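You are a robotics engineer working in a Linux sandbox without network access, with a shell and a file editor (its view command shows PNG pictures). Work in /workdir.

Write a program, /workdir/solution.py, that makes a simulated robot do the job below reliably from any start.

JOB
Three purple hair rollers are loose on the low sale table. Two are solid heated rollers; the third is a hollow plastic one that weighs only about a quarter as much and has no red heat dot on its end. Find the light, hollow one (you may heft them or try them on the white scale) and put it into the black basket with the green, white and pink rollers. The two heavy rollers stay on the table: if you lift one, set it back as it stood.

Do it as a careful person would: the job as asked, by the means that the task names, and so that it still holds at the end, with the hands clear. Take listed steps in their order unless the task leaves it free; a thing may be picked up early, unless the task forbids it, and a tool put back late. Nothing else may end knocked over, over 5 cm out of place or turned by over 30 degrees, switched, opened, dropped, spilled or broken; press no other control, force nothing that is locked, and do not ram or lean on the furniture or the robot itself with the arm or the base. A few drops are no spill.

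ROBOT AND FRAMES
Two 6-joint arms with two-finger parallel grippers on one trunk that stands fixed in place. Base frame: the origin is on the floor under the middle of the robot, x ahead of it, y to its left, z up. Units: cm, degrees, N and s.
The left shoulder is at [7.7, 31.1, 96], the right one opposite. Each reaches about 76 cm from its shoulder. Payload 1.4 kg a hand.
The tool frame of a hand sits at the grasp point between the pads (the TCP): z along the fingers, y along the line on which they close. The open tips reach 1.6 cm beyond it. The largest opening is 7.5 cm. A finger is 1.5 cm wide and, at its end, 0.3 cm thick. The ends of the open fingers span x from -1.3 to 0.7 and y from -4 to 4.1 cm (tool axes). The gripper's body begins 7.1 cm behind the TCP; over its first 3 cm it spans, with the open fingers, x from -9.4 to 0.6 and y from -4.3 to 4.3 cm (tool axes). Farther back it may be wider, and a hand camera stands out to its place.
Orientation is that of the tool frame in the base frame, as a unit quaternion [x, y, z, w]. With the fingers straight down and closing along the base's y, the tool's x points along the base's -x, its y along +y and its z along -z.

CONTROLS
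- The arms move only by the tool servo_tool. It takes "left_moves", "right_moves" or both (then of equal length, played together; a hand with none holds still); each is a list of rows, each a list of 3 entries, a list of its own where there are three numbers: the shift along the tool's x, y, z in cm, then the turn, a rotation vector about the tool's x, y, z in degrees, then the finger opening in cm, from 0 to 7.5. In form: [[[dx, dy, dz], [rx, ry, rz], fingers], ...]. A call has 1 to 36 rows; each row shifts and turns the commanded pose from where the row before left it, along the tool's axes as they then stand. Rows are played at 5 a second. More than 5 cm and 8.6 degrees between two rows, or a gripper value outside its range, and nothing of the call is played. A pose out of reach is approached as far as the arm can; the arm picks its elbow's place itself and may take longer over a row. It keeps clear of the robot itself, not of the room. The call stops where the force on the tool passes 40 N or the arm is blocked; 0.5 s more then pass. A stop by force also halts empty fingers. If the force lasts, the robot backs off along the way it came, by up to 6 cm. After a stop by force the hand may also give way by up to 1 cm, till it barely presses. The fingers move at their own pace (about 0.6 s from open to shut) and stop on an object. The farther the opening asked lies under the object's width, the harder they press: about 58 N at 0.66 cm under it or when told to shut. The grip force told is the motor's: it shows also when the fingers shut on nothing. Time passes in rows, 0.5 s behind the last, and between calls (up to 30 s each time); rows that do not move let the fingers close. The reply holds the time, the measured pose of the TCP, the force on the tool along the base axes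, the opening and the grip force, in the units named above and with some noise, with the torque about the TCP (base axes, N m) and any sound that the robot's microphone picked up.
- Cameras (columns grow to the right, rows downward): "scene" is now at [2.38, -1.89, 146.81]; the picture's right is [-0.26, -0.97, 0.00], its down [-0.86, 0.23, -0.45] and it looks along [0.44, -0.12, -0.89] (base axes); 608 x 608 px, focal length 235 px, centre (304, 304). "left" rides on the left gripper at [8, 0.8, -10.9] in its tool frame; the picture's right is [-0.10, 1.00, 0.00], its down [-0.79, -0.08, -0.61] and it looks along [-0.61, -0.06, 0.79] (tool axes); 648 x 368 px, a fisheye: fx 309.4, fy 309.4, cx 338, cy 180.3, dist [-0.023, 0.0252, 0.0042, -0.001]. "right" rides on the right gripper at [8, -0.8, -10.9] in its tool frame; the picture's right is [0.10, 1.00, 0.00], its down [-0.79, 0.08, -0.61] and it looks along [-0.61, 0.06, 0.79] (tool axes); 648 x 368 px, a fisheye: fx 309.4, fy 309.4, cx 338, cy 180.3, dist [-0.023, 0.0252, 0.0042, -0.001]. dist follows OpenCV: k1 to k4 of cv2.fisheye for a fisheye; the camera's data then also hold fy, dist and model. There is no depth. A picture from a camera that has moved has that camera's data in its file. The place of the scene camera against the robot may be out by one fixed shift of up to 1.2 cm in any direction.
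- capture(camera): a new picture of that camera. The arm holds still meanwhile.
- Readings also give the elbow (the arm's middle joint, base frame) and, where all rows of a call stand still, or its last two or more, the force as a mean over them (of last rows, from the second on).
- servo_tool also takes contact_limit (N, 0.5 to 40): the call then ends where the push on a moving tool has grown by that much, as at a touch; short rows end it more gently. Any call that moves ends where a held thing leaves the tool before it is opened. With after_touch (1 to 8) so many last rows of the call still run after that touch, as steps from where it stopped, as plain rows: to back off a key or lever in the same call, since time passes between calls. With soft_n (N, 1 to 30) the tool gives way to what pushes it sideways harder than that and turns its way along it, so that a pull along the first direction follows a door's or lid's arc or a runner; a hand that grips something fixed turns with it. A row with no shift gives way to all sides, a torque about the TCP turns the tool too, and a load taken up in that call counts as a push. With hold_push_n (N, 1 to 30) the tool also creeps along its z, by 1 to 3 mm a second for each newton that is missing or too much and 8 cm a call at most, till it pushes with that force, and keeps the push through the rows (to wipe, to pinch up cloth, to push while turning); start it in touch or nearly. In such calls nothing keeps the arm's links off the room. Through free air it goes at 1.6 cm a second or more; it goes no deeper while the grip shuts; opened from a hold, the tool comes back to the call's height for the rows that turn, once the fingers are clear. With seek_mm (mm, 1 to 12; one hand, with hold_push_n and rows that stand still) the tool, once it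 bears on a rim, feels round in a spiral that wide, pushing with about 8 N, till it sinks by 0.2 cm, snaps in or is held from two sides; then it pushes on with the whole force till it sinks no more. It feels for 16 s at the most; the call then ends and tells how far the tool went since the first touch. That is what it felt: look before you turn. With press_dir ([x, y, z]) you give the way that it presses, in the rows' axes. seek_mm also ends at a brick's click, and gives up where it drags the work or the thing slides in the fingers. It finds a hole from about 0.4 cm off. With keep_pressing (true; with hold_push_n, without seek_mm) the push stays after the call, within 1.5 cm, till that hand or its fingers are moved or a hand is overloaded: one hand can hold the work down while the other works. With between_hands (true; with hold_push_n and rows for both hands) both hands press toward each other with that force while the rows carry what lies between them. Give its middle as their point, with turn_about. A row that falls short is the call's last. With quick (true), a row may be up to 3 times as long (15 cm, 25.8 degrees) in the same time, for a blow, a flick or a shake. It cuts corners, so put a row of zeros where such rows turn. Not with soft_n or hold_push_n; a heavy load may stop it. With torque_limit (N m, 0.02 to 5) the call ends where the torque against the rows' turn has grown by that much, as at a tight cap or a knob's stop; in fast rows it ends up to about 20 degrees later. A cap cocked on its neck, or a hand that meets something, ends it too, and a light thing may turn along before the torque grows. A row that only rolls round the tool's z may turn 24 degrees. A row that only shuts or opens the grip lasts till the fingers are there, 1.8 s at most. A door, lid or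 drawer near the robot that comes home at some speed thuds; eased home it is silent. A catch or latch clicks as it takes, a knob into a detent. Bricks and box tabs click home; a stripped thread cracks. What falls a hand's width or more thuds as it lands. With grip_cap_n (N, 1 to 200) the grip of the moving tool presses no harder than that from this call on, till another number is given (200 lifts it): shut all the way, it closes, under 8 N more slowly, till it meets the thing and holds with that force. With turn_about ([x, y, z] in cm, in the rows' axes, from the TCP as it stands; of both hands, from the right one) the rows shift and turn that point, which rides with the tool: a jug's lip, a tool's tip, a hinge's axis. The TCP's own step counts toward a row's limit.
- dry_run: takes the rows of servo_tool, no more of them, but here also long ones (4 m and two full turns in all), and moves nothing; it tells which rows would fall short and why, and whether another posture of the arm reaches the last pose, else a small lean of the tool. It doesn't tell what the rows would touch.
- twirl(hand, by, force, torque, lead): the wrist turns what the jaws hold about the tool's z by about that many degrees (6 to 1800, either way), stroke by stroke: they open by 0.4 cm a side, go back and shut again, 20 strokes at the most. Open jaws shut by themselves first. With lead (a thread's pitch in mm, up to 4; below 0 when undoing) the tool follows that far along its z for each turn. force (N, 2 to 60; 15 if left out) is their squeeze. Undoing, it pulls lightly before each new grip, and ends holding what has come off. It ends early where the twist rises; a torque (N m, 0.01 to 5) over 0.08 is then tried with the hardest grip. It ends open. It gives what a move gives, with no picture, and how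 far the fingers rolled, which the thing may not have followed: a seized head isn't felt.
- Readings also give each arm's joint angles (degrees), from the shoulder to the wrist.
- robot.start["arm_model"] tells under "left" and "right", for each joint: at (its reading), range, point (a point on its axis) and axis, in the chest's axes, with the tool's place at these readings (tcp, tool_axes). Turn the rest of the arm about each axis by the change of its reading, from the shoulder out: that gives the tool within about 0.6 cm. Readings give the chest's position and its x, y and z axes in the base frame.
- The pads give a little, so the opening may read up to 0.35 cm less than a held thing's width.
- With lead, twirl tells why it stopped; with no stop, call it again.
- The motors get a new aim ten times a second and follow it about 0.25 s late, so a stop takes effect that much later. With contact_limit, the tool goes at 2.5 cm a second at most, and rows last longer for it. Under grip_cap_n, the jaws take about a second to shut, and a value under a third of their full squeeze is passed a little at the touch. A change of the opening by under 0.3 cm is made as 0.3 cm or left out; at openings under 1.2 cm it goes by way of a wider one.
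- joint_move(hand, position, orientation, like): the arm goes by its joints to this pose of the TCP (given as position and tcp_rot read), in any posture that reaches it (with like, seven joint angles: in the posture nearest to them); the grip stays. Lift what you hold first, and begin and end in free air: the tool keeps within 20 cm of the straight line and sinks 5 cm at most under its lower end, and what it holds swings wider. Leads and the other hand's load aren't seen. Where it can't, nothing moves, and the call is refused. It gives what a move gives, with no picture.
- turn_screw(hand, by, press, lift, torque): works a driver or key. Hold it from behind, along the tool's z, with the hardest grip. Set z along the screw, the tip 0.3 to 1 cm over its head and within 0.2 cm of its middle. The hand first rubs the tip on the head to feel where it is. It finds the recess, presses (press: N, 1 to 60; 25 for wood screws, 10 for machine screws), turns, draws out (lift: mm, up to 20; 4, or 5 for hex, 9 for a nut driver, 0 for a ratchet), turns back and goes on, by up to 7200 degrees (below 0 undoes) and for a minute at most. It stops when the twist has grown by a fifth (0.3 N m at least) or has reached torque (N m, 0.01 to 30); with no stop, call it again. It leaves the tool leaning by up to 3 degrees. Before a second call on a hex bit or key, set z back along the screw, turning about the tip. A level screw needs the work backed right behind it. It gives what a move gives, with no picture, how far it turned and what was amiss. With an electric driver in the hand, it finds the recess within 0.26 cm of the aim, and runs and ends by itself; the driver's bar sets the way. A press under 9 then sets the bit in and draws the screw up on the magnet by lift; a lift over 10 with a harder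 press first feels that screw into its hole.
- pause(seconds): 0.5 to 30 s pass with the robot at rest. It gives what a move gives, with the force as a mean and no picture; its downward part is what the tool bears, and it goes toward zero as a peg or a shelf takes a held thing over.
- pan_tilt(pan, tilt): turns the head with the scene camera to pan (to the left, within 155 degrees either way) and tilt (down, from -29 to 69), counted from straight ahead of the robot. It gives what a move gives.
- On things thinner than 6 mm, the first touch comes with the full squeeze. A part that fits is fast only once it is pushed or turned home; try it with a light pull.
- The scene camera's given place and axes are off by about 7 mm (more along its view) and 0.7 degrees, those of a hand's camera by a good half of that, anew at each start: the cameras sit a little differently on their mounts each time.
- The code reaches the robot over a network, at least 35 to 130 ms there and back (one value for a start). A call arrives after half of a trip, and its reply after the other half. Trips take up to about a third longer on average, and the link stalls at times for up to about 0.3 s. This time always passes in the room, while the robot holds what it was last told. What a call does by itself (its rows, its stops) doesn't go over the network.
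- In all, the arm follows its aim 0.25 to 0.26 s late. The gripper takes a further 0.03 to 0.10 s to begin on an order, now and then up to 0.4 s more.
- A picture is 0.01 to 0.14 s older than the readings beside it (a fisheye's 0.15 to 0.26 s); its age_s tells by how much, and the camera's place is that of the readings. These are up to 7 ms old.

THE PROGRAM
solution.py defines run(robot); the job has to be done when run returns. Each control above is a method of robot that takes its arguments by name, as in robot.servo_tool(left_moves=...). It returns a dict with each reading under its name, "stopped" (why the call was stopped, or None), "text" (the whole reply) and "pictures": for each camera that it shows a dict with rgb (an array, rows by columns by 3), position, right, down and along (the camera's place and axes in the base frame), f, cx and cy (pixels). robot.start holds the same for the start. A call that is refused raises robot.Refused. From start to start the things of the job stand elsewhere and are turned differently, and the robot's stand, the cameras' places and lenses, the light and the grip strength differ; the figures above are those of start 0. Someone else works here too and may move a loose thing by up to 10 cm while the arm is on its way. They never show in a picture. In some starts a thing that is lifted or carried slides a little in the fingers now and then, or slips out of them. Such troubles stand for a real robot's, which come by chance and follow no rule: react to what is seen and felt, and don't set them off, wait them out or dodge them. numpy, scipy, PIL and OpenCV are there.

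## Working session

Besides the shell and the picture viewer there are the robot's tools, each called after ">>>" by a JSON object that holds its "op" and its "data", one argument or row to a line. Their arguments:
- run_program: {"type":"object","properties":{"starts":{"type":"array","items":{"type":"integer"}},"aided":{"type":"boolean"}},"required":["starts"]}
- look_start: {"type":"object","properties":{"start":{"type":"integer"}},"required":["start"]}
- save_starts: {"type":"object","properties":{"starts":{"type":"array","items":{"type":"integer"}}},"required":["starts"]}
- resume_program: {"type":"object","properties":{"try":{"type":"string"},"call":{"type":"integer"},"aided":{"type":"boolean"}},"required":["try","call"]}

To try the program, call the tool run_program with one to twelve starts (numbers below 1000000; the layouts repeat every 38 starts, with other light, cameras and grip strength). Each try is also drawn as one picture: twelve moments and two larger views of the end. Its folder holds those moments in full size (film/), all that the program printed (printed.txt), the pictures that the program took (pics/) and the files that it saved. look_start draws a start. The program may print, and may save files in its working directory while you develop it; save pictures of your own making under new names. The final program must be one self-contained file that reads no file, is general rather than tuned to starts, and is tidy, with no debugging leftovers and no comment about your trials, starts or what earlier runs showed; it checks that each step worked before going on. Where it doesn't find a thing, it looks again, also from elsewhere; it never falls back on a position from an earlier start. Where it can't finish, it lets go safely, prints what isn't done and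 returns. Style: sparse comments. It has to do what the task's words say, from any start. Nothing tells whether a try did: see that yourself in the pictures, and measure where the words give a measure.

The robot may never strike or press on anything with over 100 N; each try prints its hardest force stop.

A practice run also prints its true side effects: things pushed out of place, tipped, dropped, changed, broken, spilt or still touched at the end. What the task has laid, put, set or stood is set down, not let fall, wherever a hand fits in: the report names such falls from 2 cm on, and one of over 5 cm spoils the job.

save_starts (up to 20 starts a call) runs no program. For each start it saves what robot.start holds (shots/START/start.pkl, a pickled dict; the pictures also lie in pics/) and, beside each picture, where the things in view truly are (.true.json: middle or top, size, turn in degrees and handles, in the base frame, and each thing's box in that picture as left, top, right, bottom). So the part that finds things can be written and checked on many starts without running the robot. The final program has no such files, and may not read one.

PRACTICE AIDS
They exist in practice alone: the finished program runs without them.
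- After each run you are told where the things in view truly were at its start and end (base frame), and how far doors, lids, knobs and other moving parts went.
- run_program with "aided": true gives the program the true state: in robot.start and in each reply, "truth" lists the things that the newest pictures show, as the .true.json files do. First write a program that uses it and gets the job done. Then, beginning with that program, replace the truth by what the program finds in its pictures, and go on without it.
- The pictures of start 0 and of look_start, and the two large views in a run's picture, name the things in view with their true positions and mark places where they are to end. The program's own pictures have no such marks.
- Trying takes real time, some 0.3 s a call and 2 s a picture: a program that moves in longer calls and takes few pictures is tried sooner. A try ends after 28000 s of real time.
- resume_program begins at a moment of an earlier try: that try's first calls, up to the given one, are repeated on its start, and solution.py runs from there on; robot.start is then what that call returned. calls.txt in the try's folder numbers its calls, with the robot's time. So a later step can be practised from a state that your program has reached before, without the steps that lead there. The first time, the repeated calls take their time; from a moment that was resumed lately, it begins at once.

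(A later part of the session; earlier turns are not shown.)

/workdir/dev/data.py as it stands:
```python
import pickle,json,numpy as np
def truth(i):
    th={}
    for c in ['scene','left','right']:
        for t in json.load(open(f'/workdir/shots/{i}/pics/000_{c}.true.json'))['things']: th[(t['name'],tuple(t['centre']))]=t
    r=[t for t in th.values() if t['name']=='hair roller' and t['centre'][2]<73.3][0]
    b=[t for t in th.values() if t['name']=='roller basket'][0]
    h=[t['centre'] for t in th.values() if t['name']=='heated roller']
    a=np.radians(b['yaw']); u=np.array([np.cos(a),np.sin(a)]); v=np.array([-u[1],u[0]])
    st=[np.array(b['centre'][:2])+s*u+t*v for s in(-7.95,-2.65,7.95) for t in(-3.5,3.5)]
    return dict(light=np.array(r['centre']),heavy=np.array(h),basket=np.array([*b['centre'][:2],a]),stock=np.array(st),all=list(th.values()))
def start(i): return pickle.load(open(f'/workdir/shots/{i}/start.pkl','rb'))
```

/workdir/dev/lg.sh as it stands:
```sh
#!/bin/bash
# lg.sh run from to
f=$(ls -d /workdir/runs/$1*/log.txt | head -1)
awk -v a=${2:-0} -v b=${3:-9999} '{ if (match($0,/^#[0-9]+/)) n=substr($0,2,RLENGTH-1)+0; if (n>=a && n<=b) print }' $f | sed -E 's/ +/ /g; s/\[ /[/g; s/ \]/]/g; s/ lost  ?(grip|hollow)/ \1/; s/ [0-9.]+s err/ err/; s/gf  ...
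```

```bash
cd /workdir; cat dev/wrap.py; cat dev/replay.py dev/sheet.py dev/t10.py
```

```text
# ---- development wrapper ----
import pickle, time, traceback, copy
np.set_printoptions(suppress=True, precision=2, linewidth=200)
_L = open("log.txt", "w")
_REC = []
_SNAP = {}
def log(*a):
    _L.write(" ".join(str(x) for x in a) + "\n"); _L.flush()

class Spy:
    def __init__(s, robot):
        s.r = robot; s.start = robot.start; s.Refused = robot.Refused; s.n = 0; s.truth = robot.start.get("truth"); s.t = 0; s.pics = 0
        _REC.append(("start", {}, {k: v for k, v in robot.start.items()}))
    def __getattr__(s, name):
        f = getattr(s.r, name)
        def call(**kw):
            s.n += 1
            try:
                r = f(**kw)
            except s.Refused as e:
                log(f"#{s.n} {name} REFUSED {e}"); raise
            _REC.append((name, kw, r))
            if r.get("truth"): s.truth = r["truth"]
            s.t = r.get("time_s", s.t)
            if name == "servo_tool":
                h = "left" if "left_moves" in kw else "right"
                log(f"#{s.n} t={s.t} {h} {len(kw[h+'_moves'])} rows -> {r[h+'_position']} op {r[h+'_opening']} gf {r[h+'_gripper_force']} F {r[h+'_ft_force']} {r['stopped'] or ''}",
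                    *[l for l in r["text"].splitlines() if any(w in l.lower() for w in ("sound", "short", "heard", "thud", "left the"))])
            elif name == "capture":
                s.pics += 1
            else:
                log(f"#{s.n} {name} {kw}")
            return r
        return call

def _overlay(world, view, n):
    img = cv2.cvtColor(view.picture["rgb"], cv2.COLOR_RGB2BGR).copy()
    img[view.clear == 0] = (img[view.clear == 0] * 0.7).astype(np.uint8) + np.uint8([40, 0, 0])
    img = cv2.resize(img, None, fx=2, fy=2, interpolation=cv2.INTER_CUBIC)
    eye = view.eye(world[view.camera])
    for name in sorted(world.known) + ['grip'] * bool(world.holder):
        for thing in world.parts(name):
            for u, v in view.project(outline(thing, eye[0])[0], eye):
                if abs(u) < 2000 and abs(v) < 2000:
                    cv2.circle(img, (int(2 * u + 1), int(2 * v + 1)), 1, (0, 255, 255) if name in ("hollow", "grip") else (0, 0, 255), -1)
    cv2.imwrite(f"v{n:03d}_{view.camera}.jpg", img, [cv2.IMWRITE_JPEG_QUALITY, 80])

def _install(spy, job):
    update = World.update
    def upd(self, view, watch=()):
        _SNAP[spy.n] = (copy.deepcopy(self.__dict__), view.camera, view.mount, np.packbits(view.clear > 0))
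        t = time.process_time()
        lost = update(self, view, watch)
        t = time.process_time() - t
        out = f"#{spy.n} see {view.camera} {t:.1f}s err {self[view.camera]} lost {lost or ''}"
        cands = [t for t in spy.truth or [] if t["name"] == "hair roller"]
        est = None
        if self.holder:
            p, rot = job.pose(self.holder); est = p + rot @ self["grip"][:3]
            out += f" held {self[self.holder]}" * (view.camera != self.holder)
        elif "hollow" in self.known:
            est = self.roller().centre
        if est is not None:
            out += f" hollow {est}" * (not self.holder)
            if cands:
                c = min(cands, key=lambda t: np.linalg.norm(t["centre"] - est))
                out += f" off {est - c['centre']} tilt {c.get('tilt')}"
        for t in spy.truth or []:
            if t["name"] == "roller basket" and "basket" in self.known:
                e = self["basket"] - [*t["centre"][:2], t["yaw"]]; e[2] = (e[2] + 90) % 180 - 90
                out += f" basket off {e}"
        log(out)
        _overlay(self, view, spy.n)
        return lost
    World.update = upd
    def trace(cls, name, show=lambda r: ""):
        f = getattr(cls, name)
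        def g(self, *a, **k):
            t = time.process_time()
            if cls is Job: log(f"> {name}", *[x for x in a if isinstance(x, str)])
            r = f(self, *a, **k)
            if show(r): log(f"< {name} {time.process_time()-t:.1f}s {show(r)}")
            return r
        setattr(cls, name, g)
    trace(Planner, "plan", lambda p: f"{p.hand} cost {p.cost:.2f} grip {p.grip} heading {p.heading:.0f} op {p.opening}")
    trace(Planner, "route", lambda w: " ".join(str(p) for p, _ in w))
    trace(Planner, "place", lambda r: f"{r[0]} cost {r[1]:.2f}")
    trace(World, "dot_contrast", lambda r: r is not None and f"{r:.3f}")
    trace(World, "measure_grip", lambda r: f"{job.world['grip']}")
    for name in ("pick", "put", "survey", "back_off", "let_go"):
        trace(Job, name)
    move = Job.move
    def mv(self, hand, waypoints, *a, **k):
        move(self, hand, waypoints, *a, **k)
        p, rot = self.pose(hand)
        gap = self.planner.clearance(np.vstack(hand_parts(hand, self.opening(hand))), p[None], rot[None], ("hollow",))[0]
        log(f"   miss {p - waypoints[-1][0]} {np.linalg.norm(turn_between(rot, waypoints[-1][1])):.1f} gap {gap:.2f}")
    Job.move = mv
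    misfits = World.misfits
    def mf(self, view, name):
        seen, found = np.hstack([self.trace(view, thing, 2 if view.camera == "scene" else 3)[3:] for thing in self.parts(name)])
        log(f"   fit {name} {found.sum()}/{seen.sum()}")
        r = misfits(self, view, name)
        if r: _overlay(self, view, spy.n + 500)
        return r
    World.misfits = mf
    refine = World.refine
    def rf(self, view, names, **start):
        refine(self, view, names, **start)
        if names == ["grip"]:
            seen, found = self.trace(view, self.parts("grip")[0], 3)[3:]
            log(f"   fit grip {found.sum()}/{seen.sum()}")
    World.refine = rf
    absent = World.absent
    def ab(self, view, name):
        r = absent(self, view, name)
        if r: log(f"   presence {name} absent"); _overlay(self, view, spy.n + 500)
        return r
    World.absent = ab
    import builtins
    global print
    def print(*a):
        log("PRINT", *a); builtins.print(*[str(x)[:150] for x in a])

_run = run
def run(robot):
    spy = Spy(robot)
    init = Job.__init__
    def init2(self, robot):
        init(self, robot); _install(spy, self)
    Job.__init__ = init2
    try:
        _run(spy)
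    except Exception:
        log(traceback.format_exc()); print(traceback.format_exc()[-600:])
    print("calls", spy.n, "pictures", spy.pics, "t", spy.t)
    pickle.dump(_REC, open("rec.pkl", "wb")); pickle.dump(_SNAP, open("snap.pkl", "wb"))
import glob,pickle,numpy as np,copy,main as M
np.set_printoptions(suppress=True,precision=2,linewidth=200)
_c={}
def load(run):
    if run not in _c:
        _c.clear(); _c[run]=pickle.load(open(f'/workdir/runs/{run}/rec.pkl','rb')),pickle.load(open(f'/workdir/runs/{run}/snap.pkl','rb'))
    return _c[run]
def get(run,n):
    rec,snap=load(run)
    d,cam,mount,clear=snap[n]
    w=M.World(); w.__dict__.update(copy.deepcopy(d))
    v=M.View(cam,rec[n][2]['pictures'][cam],mount)
    v.clear=np.unpackbits(clear)[:v.clear.size].reshape(v.clear.shape).astype(np.float32)
    return w,v
import sys,cv2,glob,numpy as np
ims=[]
for a in sys.argv[1:]:
    if '_' in a: run='/workdir/runs/'+a; continue
    f=glob.glob(f'{run}/v{int(a):03d}_*.jpg')[0]; im=cv2.imread(f)
    if 'scene' in f: im=cv2.resize(im[400:400+368,300:300+648],(648,368),interpolation=cv2.INTER_AREA)
    else: im=cv2.resize(im,(648,368),interpolation=cv2.INTER_AREA)
    cv2.putText(im,run.split('/')[-1]+' '+a,(5,20),0,0.6,(0,255,0),2); ims.append(im)
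if len(ims)%2: ims.append(ims[0]*0)
cv2.imwrite('/workdir/pics/sheet.png',np.vstack([np.hstack(ims[k:k+2]) for k in range(0,len(ims),2)]))
import main as M, numpy as np, time, sys, pickle
from data import *
np.set_printoptions(suppress=True,precision=1,linewidth=160)
class Fake:
    def __init__(s,st): s.start=st
    def capture(s,camera): return {'pictures':{camera:s.start['pictures'][camera]}}
def setup(i):
    st=start(i);T=truth(i); j=M.Job(Fake(st)); w=j.world
    w.reset('basket',[*T['basket'][:2],np.degrees(T['basket'][2])],[1,1,1]); w.known={'basket',*M.ROLLERS}
    w.reset('hollow',[*T['light'][:2],0],[1,1,1])
    for n,c in zip(('heated1','heated2'),T['heavy']): w.reset(n,[*c[:2],0],[1,1,1])
    v=j.view('scene'); v.clear[:]=1
    w.map_table(v)
    return j,w,T
def chain(j,w):
    out=''
    for k in range(3):
        t=time.time(); p=j.planner.plan(0.3+k); t1=time.time()-t
        w.reset('grip',p.grip,[1]*5)
        pl,c=j.planner.place(p.hand,True)
        out+=f' | {p.hand[0]} c={p.cost:.2f} tilt {p.grip[3]:.0f}/{p.grip[4]:.0f} d {3.2-np.linalg.norm(p.grip[:3]):.1f} op {p.opening} {t1:.0f}s -> {pl} {c:.2f}'
        if p.cost>25: break
        f=w.in_basket_frame(pl[0],pl[1])
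        if w.outside_basket(f)<0: break
        w.reset('hollow',[f[0],f[1],pl[2]+p.grip[4]],[1,1,1])
    return out
if __name__=='__main__':
  for i in map(int,sys.argv[1:]) if len(sys.argv)>1 else range(38):
    j,w,T=setup(i)
    print(i,chain(j,w),flush=True)
```

```bash
cd /workdir; W=200 dev/lg.sh 011_start18 0 120
```

```text
> survey
#1 t=3.8 left 16 rows -> [31.56, 25.39, 100.21] op 7.49 F [3.3, -1.3, 2.0]  miss [-0.03 -0.02 0.21] 0.5 gap 18.55 |
#2 t=8.2 right 19 rows -> [31.03, -37.4, 99.86] op 7.49 F [-3.3, 2.7, -2.5]  miss [0.1 -0. -0.14] 0.8 gap 18.20 |
< dot_contrast 0.0s -0.003
< dot_contrast 0.0s 0.106
< dot_contrast 0.0s 0.182
#3 see scene err [0.05 -0.26 -0.51 0.03 -0. -0.03] hollow [68.85 21.17 73.2] off [-0.95 0.47 0.] tilt 0 basket off [-0.86 0.56 -0.07]
#4 see left err [0.51 0.04 0.39 1.2 4.63 -0.43] hollow [69.21 20.65 73.2] off [-0.59 -0.05 0.] tilt 0 basket off [-0.5 0.06 0.07]
#5 see right err [0.13 -0.05 0.04 -0.76 -0.31 0.73] hollow [69.25 20.75 73.2] off [-0.55 0.05 0.] tilt 0 basket off [-0.42 0.16 0.09]
< plan 3.7s left cost 2.27 grip [1.61 0. 1.35 50. 0.] heading -54 op 7.5
> pick
#6 t=14.7 left 3 rows -> [31.54, 25.42, 100.12] op 7.49 F [-1.8, -0.1, -1.2] 
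< route 0.0s [65.98 25.2 82.5]
#7 t=19.9 left 23 rows -> [65.81, 25.15, 82.89] op 7.49 F [-6.9, -1.2, 0.6]  miss [-0.09 -0.02 -0.27] 0.5 gap 3.01 | presence hollow absent |
#8 see scene err [0.21 -0.46 -0.24 0.14 0.08 -0.13] lost {'hollow'} hollow [69.25 20.75 73.2] off [-2.95 9.45 0.] tilt 0 basket off [-0.42 0.16 0.09]
PRINT Trying again: not where it was: hollow
> back_off
> survey
< route 0.0s [31.59 25.41 100.]
#9 t=25.4 left 23 rows -> [31.94, 25.12, 100.75] op 7.49 F [2.3, 1.3, 0.9]  miss [0.17 0.02 0.2] 1.2 gap 18.52 | fit basket 144/144 |
#10 see scene err [0.22 -0.58 -0.3 0.06 0.09 -0.12] lost basket off [-0.45 0.15 0.01]
#10 see scene err [0.22 -0.69 -0.35 -0. 0.09 -0.12] hollow [71.68 11.42 73.2] off [-0.52 0.12 0.] tilt 0 basket off [-0.45 0.15 -0.03]
#11 see left err [0.96 0.1 0.42 1.24 4.35 -0.97] hollow [71.74 11.4 73.2] off [-0.46 0.1 0.] tilt 0 basket off [-0.43 0.14 0.06]
#12 see right err [0.18 -0.06 0.09 -0.78 -0.39 0.79] hollow [71.74 11.41 73.2] off [-0.46 0.11 0.] tilt 0 basket off [-0.42 0.17 0.04]
< plan 3.5s left cost 5.30 grip [1.97 0. 1.84 47. 0.] heading -21 op 5.800000000000001
> pick
#13 t=33.3 left 3 rows -> [31.9, 25.1, 100.55] op 5.76 F [-1.7, 0.6, -0.5] 
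< route 0.0s [67.23 13.12 84.] [67.23 13.12 82.5]
#14 t=38.9 left 25 rows -> [67.14, 13.01, 83.1] op 5.76 F [-6.7, 2.1, 1.1]  miss [-0.29 0.13 -0.42] 0.5 gap 0.53 |
#15 see scene err [0.25 -0.7 -0.28 0.01 0.08 -0.1] hollow [71.72 11.41 73.2] off [-0.48 0.11 0.] tilt 0 basket off [-0.42 0.14 -0.01] fit hollow 26/28 |
#16 see left err [1.69 0.49 0.32 0.02 4.67 0.36] hollow [71.93 11.35 73.2] off [-0.27 0.05 0.] tilt 0 basket off [-0.38 0.17 -0.37]
#17 t=42.2 left 10 rows -> [70.1, 11.48, 80.98] op 5.76 F [-5.7, 1.8, 2.0]  miss [-0.02 -0.08 0.05] 0.6 gap -0.16 | fit hollow 22/28 |
#18 see left err [2.23 0.5 0.46 -0.88 3.47 -0.04] hollow [72. 11.59 73.2] off [-0.2 0.29 0.] tilt 0 basket off [-1.48 0.15 5.68]
#19 t=44.8 left 8 rows -> [72.09, 11.11, 79.33] op 5.76 F [-8.0, 1.6, 1.9]  miss [0.11 0.04 0.21] 0.4 gap -0.38 | fit hollow 18/29 |
#20 see left err [2.78 0.13 0.91 -1.55 2.64 -0.88] hollow [72.16 11.66 73.2] off [-0.34 0.26 0.] tilt 0 basket off [-1.96 -0.19 7.68]
#21 t=46.9 left 6 rows -> [71.89, 11.38, 77.3] op 5.76 F [1.7, -1.8, -0.8]  miss [-1.3 0.27 -1.28] 1.2 gap -0.81 | fit hollow 0/0 |
#22 see left err [2.78 0.13 0.91 -1.55 2.64 -0.88] hollow [72.16 11.66 73.2] off [-0.34 0.26 0.] tilt 0 basket off [-1.96 -0.19 7.68]
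#23 t=49.5 left 9 rows -> [71.8, 11.71, 81.39] op 5.76 F [9.0, -2.5, -1.2]  miss [0.2 0. 0.57] 0.7 gap 0.11 | fit hollow 21/33 |
#24 see left err [3.02 -0.14 0.78 -1.57 3.01 -0.73] hollow [72.42 11.58 73.2] off [-0.08 0.18 0.] tilt 0 basket off [-1.95 -0.25 7.66]
#25 t=51.9 left 7 rows -> [72.39, 11.54, 79.33] op 5.76 F [2.9, -1.2, 0.2]  miss [-0.73 0.07 -0.29] 0.3 gap -0.29 | fit hollow 17/30 |
#26 see left err [3.21 -0.13 0.81 -1.57 3.15 -0.88] hollow [72.44 11.63 73.2] off [-0.06 0.23 0.] tilt 0 basket off [-1.93 -0.22 7.67]
#27 t=53.9 left 6 rows -> [72.66, 11.49, 79.66] op 5.76 F [-2.1, 0.4, 2.1]  miss [-1.13 0.29 0.76] 0.5 gap -0.37 | fit hollow 22/38 |
#28 see left err [3.13 -0.15 0.61 -1.67 3.22 -0.77] hollow [72.56 11.61 73.2] off [-0.04 0.11 0.] tilt 0 basket off [-1.91 -0.22 7.68]
#29 t=56.0 left 6 rows -> [72.52, 11.45, 78.16] op 5.76 F [0.7, -0.5, 0.6]  miss [-1.53 0.28 -0.53] 0.3 gap -0.36 | fit hollow 7/16 |
#30 see left err [3.21 -0.15 0.73 -1.56 3.37 -0.83] hollow [72.58 11.62 73.2] off [-0.22 0.12 0.] tilt 0 basket off [-2. -0.31 8.68]
PRINT Trying again: the hand does not get to its aim
> back_off
#31 t=59.4 left 13 rows -> [72.28, 11.68, 84.74] op 5.76 F [1.6, -0.1, -1.9]  miss [-0.09 0.15 -0.33] 0.7 gap 1.15 |
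> survey
< route 0.0s [70.98 12.02 84.] [31.59 25.41 100.]
#32 t=65.4 left 27 rows -> [33.56, 23.29, 102.26] op 5.76 F [4.3, -1.2, -0.3]  miss [-0.06 -0.17 0.54] 1.0 gap 18.86 | fit basket 144/144 |
#33 see scene err [0.06 -0.78 -0.19 0.04 0.11 0.2] hollow [72.41 11.62 73.2] off [-0.39 0.12 0.] tilt 0 basket off [-0.26 0.23 2.79]
#34 see left err [2.16 -0.02 0.6 -0.2 3.35 -0.1] hollow [72.68 11.93 73.2] off [-0.12 0.43 0.] tilt 0 basket off [-0.33 0.42 2.17]
#35 see right err [0.06 0.09 0.13 -0.83 -0.51 0.95] hollow [72.69 11.95 73.2] off [-0.11 0.45 0.] tilt 0 basket off [-0.3 0.45 2.01]
< plan 3.7s left cost 5.47 grip [1.36 0. 0.63 65. 0.] heading -41 op 7.5
> pick
#36 t=71.6 left 3 rows -> [33.58, 23.3, 102.21] op 7.49 F [-0.2, -0.9, 0.7] 
< route 0.0s [67.35 16.58 84.] [67.35 16.58 82.5]
#37 t=77.0 left 24 rows -> [67.43, 16.43, 84.42] op 7.49 F [-5.7, -0.3, 0.8]  miss [-0.08 0.01 -0.3] 0.2 gap 1.02 |
#38 see scene err [-0.12 -0.68 -0.3 0.06 0.12 0.41] hollow [72.69 11.95 73.2] off [-0.11 0.45 0.] tilt 0 basket off [-0.23 0.47 1.18] fit hollow 15/17 |
#39 see left err [1.98 0.57 0.55 0.1 3.23 -1.04] hollow [72.64 11.98 73.2] off [-0.16 0.48 0.] tilt 0 basket off [-0.22 0.46 1.18]
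#40 t=80.8 left 13 rows -> [70.31, 13.21, 81.32] op 7.49 F [-6.3, 1.4, 2.9]  miss [0.45 -0.05 1.08] 1.4 gap -0.20 | fit hollow 15/21 |
#41 see left err [1.97 0.77 0.68 0.6 3.21 -0.78] hollow [72.67 11.98 73.2] off [-0.13 0.48 0.] tilt 0 basket off [-0.31 0.55 1.17]
#42 t=83.8 left 10 rows -> [72.37, 11.69, 80.55] op 7.49 F [-5.9, 1.9, 5.9]  miss [1.1 -0.28 2.59] 3.7 gap -0.35 |
#43 t=86.4 left 10 rows -> [70.16, 12.87, 80.7] op 7.49 F [5.6, -1.6, -2.4]  miss [-0.16 -0.34 -0.62] 0.6 gap -0.22 |
PRINT Trying again: something is in the hand's way
> back_off
#44 t=89.4 left 12 rows -> [69.69, 13.16, 86.26] op 7.49 F [3.0, -1.4, -2.0]  miss [-0.42 0.23 -0.9] 1.7 gap 3.01 |
> survey
< route 0.0s [31.59 25.41 100.]
#45 t=95.0 left 25 rows -> [32.24, 23.53, 101.37] op 7.49 F [1.7, 0.1, -0.4]  miss [0.11 -0.14 0.1] 1.4 gap 18.40 | fit basket 144/144 |
#46 see scene err [-0.16 -0.78 -0.28 -0. 0.16 0.43] hollow [72.64 12.01 73.2] off [-0.56 0.31 0.] tilt 0 basket off [-0.18 0.47 -0.51]
#47 see left err [1.79 0.95 0.39 0.8 3.95 -0.07] hollow [72.57 12.14 73.2] off [-0.63 0.44 0.] tilt 0 basket off [-0.29 0.57 -0.15]
#48 see right err [0.02 0.18 0.17 -0.84 -0.5 1.01] hollow [72.57 12.11 73.2] off [-0.63 0.41 0.] tilt 0 basket off [-0.33 0.6 -0.03]
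< plan 2.4s left cost 5.64 grip [1.32 0. 0.7 62. 0.] heading -39 op 7.5
> pick
#49 t=99.5 left 3 rows -> [32.19, 23.58, 101.32] op 7.49 F [1.5, 0.1, 1.3] 
< route 0.0s [67.24 16.47 84.] [67.24 16.47 82.5]
#50 t=104.9 left 24 rows -> [66.77, 15.26, 83.96] op 7.49 F [-7.6, 1.0, 2.0]  miss [-0.15 -0.28 -0.33] 0.5 gap 0.85 |
#51 see scene err [-0.16 -0.71 -0.29 0.01 0.11 0.4] hollow [72.56 12.11 73.2] off [-0.64 0.41 0.] tilt 0 basket off [-0.35 0.59 0.37] fit hollow 22/23 |
#52 see left err [1.96 0.55 0.28 1.2 4.21 -0.6] hollow [72.79 12.27 73.2] off [-0.41 0.57 0.] tilt 0 basket off [-0.35 0.63 0.42]
#53 t=108.7 left 13 rows -> [70.92, 13.75, 81.18] op 7.49 F [-6.6, 0.4, 2.4]  miss [0.4 0.11 1.08] 1.6 gap -0.32 | fit hollow 26/30 |
#54 see left err [2.01 0.61 0.32 1.45 3.85 -0.91] hollow [72.88 12.23 73.2] off [-0.32 0.53 0.] tilt 0 basket off [-0.44 0.73 0.44]
#55 t=111.6 left 10 rows -> [73.02, 11.92, 80.71] op 7.49 F [-6.6, 1.6, 6.6]  miss [1.1 -0.24 2.85] 3.8 gap -0.26 |
#56 t=114.2 left 10 rows -> [70.86, 13.45, 80.64] op 7.49 F [5.5, -1.7, -1.2]  miss [-0.08 -0.3 -0.54] 0.6 gap -0.30 |
PRINT Trying again: something is in the hand's way
> back_off
#57 t=117.0 left 11 rows -> [70.57, 13.93, 85.49] op 7.49 F [5.9, -0.4, -2.2]  miss [-0.26 0.43 -0.97] 1.7 gap 2.32 |
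> survey
< route 0.0s [31.59 25.41 100.]
#58 t=122.8 left 26 rows -> [32.07, 23.5, 100.96] op 7.49 F [0.1, 0.8, -1.9]  miss [-0.28 -0.17 0.01] 0.8 gap 18.34 | fit basket 144/144 |
#59 see scene err [-0.2 -0.75 -0.31 -0.03 0.12 0.37] hollow [73.02 12.22 73.2] off [-0.18 0.52 0.] tilt 0 basket off [-0.38 0.59 -1.45]
#60 see left err [1.79 0.92 0.21 0.83 4.18 0.] hollow [72.99 12.32 73.2] off [-0.21 0.62 0.] tilt 0 basket off [-0.43 0.69 -1.]
#61 see right err [-0.02 0.22 0.2 -0.84 -0.51 0.89] hollow [72.98 12.29 73.2] off [-0.22 0.59 0.] tilt 0 basket off [-0.42 0.69 -0.83]
< plan 2.6s left cost 5.65 grip [2.16 0. 1.62 53. 0.] heading -2 op 7.5
> pick
#62 t=127.6 left 3 rows -> [32.08, 23.55, 100.91] op 7.49 F [-1.4, 0.0, 0.9] 
< route 0.0s [67.71 12.49 84.] [67.71 12.49 82.5]
#63 t=133.4 left 26 rows -> [68.42, 11.39, 83.87] op 7.49 F [-6.2, 3.1, 0.8]  miss [-0.02 -0.18 -0.24] 0.5 gap 1.45 |
#64 see scene err [-0.22 -0.68 -0.3 -0. 0.09 0.31] hollow [72.97 12.29 73.2] off [-0.23 0.59 0.] tilt 0 basket off [-0.38 0.71 -0.06] fit hollow 0/0 |
#65 see left err [1.45 1.25 0.06 0.09 4.11 0.66] hollow [73.07 12.24 73.2] off [-0.13 0.54 0.] tilt 0 basket off [-0.3 0.67 -0.13]
#66 t=136.7 left 10 rows -> [70.79, 10.8, 80.59] op 7.49 F [-7.3, 2.1, 2.4]  miss [-0.19 -0.28 -0.07] 0.6 gap -0.35 | fit hollow 1/1 |
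#67 see left err [1.87 0.93 0.53 -0.67 3.42 0.71] hollow [73.08 12.23 73.2] off [-0.12 0.53 0.] tilt 0 basket off [-0.6 0.47 0.87]
#68 t=139.4 left 8 rows -> [72.62, 11.24, 79.03] op 7.49 F [-15.5, 4.9, 4.2]  miss [-0.04 -0.1 0.06] 0.4 gap -0.28 | fit hollow 2/4 |
#69 see left err [2.37 0.95 0.65 -0.83 2.5 1.04] hollow [73.11 12.25 73.2] off [-0.89 0.25 0.] tilt 0 basket off [-1.68 -0.31 4.85]
#70 t=141.5 left 6 rows -> [74.27, 11.34, 79.07] op 7.49 F [-4.4, 0.1, 1.7]  miss [0.42 -0.01 0.81] 0.8 gap -0.35 | fit hollow 0/5 |
#71 see left err [2.4 1.13 0.56 -0.44 2.44 1.17] hollow [73.12 12.27 73.2] off [-1.78 -0.03 0.] tilt 0 basket off [-2.27 -0.6 6.84]
#72 t=143.4 left 5 rows -> [74.5, 11.18, 79.16] op 7.49 F [3.1, -1.2, 3.0]  miss [0.59 0.01 0.9] 1.9 gap -0.31 | fit hollow 0/4 |
#73 see left err [2.69 1.34 0.69 -0.43 1.91 1.3] hollow [73.14 12.29 73.2] off [-2.06 -0.21 0.] tilt 0 basket off [-2.75 -0.67 5.84]
#74 t=145.3 left 5 rows -> [74.23, 11.09, 79.04] op 7.49 F [-1.9, 0.5, 3.3]  miss [0.22 0.09 0.47] 1.8 gap -0.30 | fit hollow 0/4 |
#75 see left err [2.92 1.36 0.69 -0.6 2.06 1.4] hollow [73.15 12.3 73.2] off [-2.05 -0.2 0.] tilt 0 basket off [-2.75 -0.66 5.84]
#76 t=149.4 left 3 rows -> [73.44, 11.43, 78.21] op 3.82 F [-4.5, 1.9, 1.4] 
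#77 t=151.6 left 8 rows -> [72.83, 11.58, 78.95] op 3.74 F [-5.6, 3.4, -1.6]  miss [-0.64 0.16 -2.05] 2.0 gap -0.22 |
> put left fit grip 7/7 |
< measure_grip 0.0s [0.67 -0.29 1.96 52.8 0.26]
#78 see left err [3. 1.3 0.74 -0.5 2.45 1.68] lost off [-2.75 0.36 1.12] tilt 0 basket off [-5.54 1.13 -4.17]
< place 0.5s [2.79 -17.27 -28.15 0. 0.] cost 2.15
< route 0.1s [71.66 12.86 78.] [71.66 12.86 83.] [71.66 12.86 88.] [51.67 -12.11 88.] [51.67 -12.11 83.] [51.67 -12.11 78.] [51.67 -12.11 77.72]
#79 t=160.2 left 36 rows -> [51.28, -12.71, 83.14] op 3.38 F [-6.1, 6.7, 0.3] 
#80 t=162.2 left 7 rows -> [51.93, -14.11, 81.67] op 3.38 F [-4.7, 3.0, 4.7]  miss [0.02 -0.47 0.97] 1.8 gap 3.26 |
< measure_grip 0.0s [0.67 -0.29 1.96 52.8 0.26]
#81 see left err [3. 1.3 0.74 -0.5 2.45 1.68] lost off [4.84 10.36 4.94] tilt 22 basket off [21.26 21.83 25.83] presence heated2 absent | presence basket absent |
#82 see scene err [-0.33 -0.71 -0.21 0.03 0.14 0.4] lost {'heated2', 'basket'} held [3. 1.3 0.74 -0.5 2.45 1.68] off [4.84 10.36 4.94] tilt 22 basket off [21.26 21.83 25.83]
PRINT Trying again: not where it was: basket, heated2
> back_off
#83 t=165.7 left 12 rows -> [51.16, -12.56, 85.29] op 3.38 F [4.0, -4.1, -3.8]  miss [-0.76 1.73 -3.05] 6.0 gap 3.10 |
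> survey fit grip 0/0 |
#84 see scene err [-0.33 -0.73 -0.21 0.02 0.12 0.41] lost held [3.12 1.45 0.59 -0.53 2.48 1.65] off [4.79 10.12 6.01] tilt 26
#85 see left err [3.12 1.45 0.59 -0.53 2.48 1.65] lost off [4.79 10.12 6.01] tilt 26 fit grip 0/20 |
#86 see right err [-0.11 0.23 0.21 -0.78 -0.54 0.93] lost held [3.12 1.45 0.59 -0.53 2.48 1.65] off [4.79 10.12 6.01] tilt 26
#87 pan_tilt {'pan': -11.0, 'tilt': 52} fit grip 0/0 |
#88 see scene err [-0.33 -0.75 -0.32 0.01 0.1 0.41] lost held [3.12 1.45 0.59 -0.52 2.48 1.66] off [4.79 10.12 6.01] tilt 26
#89 see left err [3.12 1.45 0.59 -0.52 2.48 1.66] lost off [4.79 10.12 6.01] tilt 26 fit grip 0/20 |
#90 see right err [-0.1 0.23 0.21 -0.78 -0.54 0.93] lost held [3.12 1.45 0.59 -0.52 2.48 1.66] off [4.79 10.12 6.01] tilt 26
#91 pan_tilt {'pan': -31.0, 'tilt': 52} fit grip 0/0 |
#92 see scene err [-0.22 -0.72 -0.42 -0.03 0.12 0.37] lost held [3.12 1.44 0.59 -0.53 2.48 1.65] off [4.79 10.11 6.01] tilt 26
#93 see left err [3.12 1.44 0.59 -0.53 2.48 1.65] lost off [4.79 10.11 6.01] tilt 26 fit grip 0/20 |
#94 see right err [-0.1 0.23 0.21 -0.78 -0.54 0.93] lost held [3.12 1.44 0.59 -0.53 2.48 1.65] off [4.79 10.11 6.01] tilt 26
#95 pan_tilt {'pan': 9.0, 'tilt': 52} fit grip 0/0 |
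#96 see scene err [-0.29 -0.84 -0.61 0.05 0.09 0.31] lost held [3.1 1.44 0.6 -0.52 2.47 1.65] off [4.78 10.08 6.01] tilt 26
#97 see left err [3.1 1.44 0.6 -0.52 2.47 1.65] lost off [4.78 10.08 6.01] tilt 26 fit grip 0/19 |
#98 see right err [-0.11 0.23 0.21 -0.77 -0.54 0.93] lost held [3.1 1.44 0.6 -0.52 2.47 1.65] off [4.78 10.08 6.01] tilt 26
#99 pan_tilt {'pan': -51.0, 'tilt': 52} fit grip 0/0 |
#100 see scene err [-0.15 -0.81 -0.52 0.08 0.17 0.16] lost held [3.08 1.45 0.63 -0.52 2.47 1.65] off [4.82 10.06 6.01] tilt 26
#101 see left err [3.08 1.45 0.63 -0.52 2.47 1.65] lost off [4.82 10.06 6.01] tilt 26 fit grip 0/19 |
#102 see right err [-0.13 0.22 0.21 -0.75 -0.55 0.94] lost held [3.08 1.45 0.63 -0.52 2.47 1.65] off [4.82 10.06 6.01] tilt 26
#103 pan_tilt {'pan': 29.0, 'tilt': 52} fit grip 0/0 |
#104 see scene err [-0.41 -0.84 -0.58 0.08 0.13 0.13] lost held [3.06 1.48 0.67 -0.51 2.45 1.66] off [4.87 10.07 6.01] tilt 26
#105 see left err [3.06 1.48 0.67 -0.51 2.45 1.66] lost off [4.87 10.07 6.01] tilt 26 fit grip 0/19 |
#106 see right err [-0.16 0.23 0.21 -0.74 -0.55 0.94] lost held [3.06 1.48 0.67 -0.51 2.45 1.66] off [4.87 10.07 6.01] tilt 26
> back_off
#107 t=180.3 left 8 rows -> [51.07, -12.24, 88.38] op 3.38 F [3.9, -3.1, -4.0]  miss [0. 0.31 -0.04] 0.3 gap 3.46 |
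> put left
< measure_grip 0.0s [0.67 -0.29 1.96 52.8 0.26]
#108 see left err [3.06 1.48 0.67 -0.51 2.45 1.66] lost off [4.71 10.16 6.11] tilt 26
< place 0.1s [2.46 -17.4 -30.57 0. 0.] cost 2.15
< route 0.0s [51.55 -11.82 77.72]
#109 t=183.0 left 9 rows -> [52.25, -14.5, 81.74] op 3.38 F [-4.4, 3.4, -0.8]  miss [0.47 -0.99 1.01] 1.5 gap 3.26 |
< measure_grip 0.0s [0.67 -0.29 1.96 52.8 0.26]
#110 see left err [3.06 1.48 0.67 -0.51 2.45 1.66] lost off [5.33 10.29 5.08] tilt 22 fit grip 0/0 |
#111 see scene err [-0.53 -0.87 -0.79 0.09 0.17 0.13] lost held [3.04 1.49 0.69 -0.5 2.45 1.67] off [5.36 10.3 5.08] tilt 22
#112 see left err [3.04 1.49 0.69 -0.5 2.45 1.67] lost off [5.36 10.3 5.08] tilt 22 fit grip 0/19 |
#113 see right err [-0.17 0.23 0.21 -0.74 -0.55 0.95] lost held [3.04 1.49 0.69 -0.5 2.45 1.67] off [5.36 10.3 5.08] tilt 22
#114 t=186.1 left 8 rows -> [52.45, -14.94, 81.22] op 3.38 F [-0.5, -0.2, 2.5]  miss [0.74 -1.52 2.04] 4.1 gap 3.04 |
#115 t=188.2 left 8 rows -> [52.24, -14.68, 81.72] op 3.38 F [1.5, -2.7, -3.9]  miss [-0.01 -0.21 -0.04] 0.6 gap 3.18 |
PRINT While standing down: something is in the hand's way
PRINT Not done: could not find the basket and the three purple rollers
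PRINT calls 115 pictures 64 t 188.2
```

```bash
cd /workdir; python dev/sheet.py 011_start18 10 16 18 20 65 67 69 78; ls runs/011_start18 | head -80 | tr '\n' ' '
```

```text
calls.txt film film.png log.txt pics printed.txt rec.pkl snap.pkl solution.py v003_scene.jpg v004_left.jpg v005_right.jpg v008_scene.jpg v010_scene.jpg v011_left.jpg v012_right.jpg v015_scene.jpg v016_left.jpg v018_left.jpg v020_left.jpg v022_left.jpg v024_left.jpg v026_left.jpg v028_left.jpg v030_left.jpg v033_scene.jpg v034_left.jpg v035_right.jpg v038_scene.jpg v039_left.jpg v041_left.jpg v046_scene.jpg v047_left.jpg v048_right.jpg v051_scene.jpg v052_left.jpg v054_left.jpg v059_scene.jpg v060_left.jpg v061_right.jpg v064_scene.jpg v065_left.jpg v067_left.jpg v069_left.jpg v071_left.jpg v073_left.jpg v075_left.jpg v078_left.jpg v081_left.jpg v082_scene.jpg v084_scene.jpg v085_left.jpg v086_right.jpg v088_scene.jpg v089_left.jpg v090_right.jpg v092_scene.jpg v093_left.jpg v094_right.jpg v096_scene.jpg v097_left.jpg v098_right.jpg v100_scene.jpg v101_left.jpg v102_right.jpg v104_scene.jpg v105_left.jpg v106_right.jpg v108_left.jpg v110_left.jpg v111_scene.jpg v112_left.jpg v113_right.jpg v508_scene.jpg v582_scene.jpg 
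```

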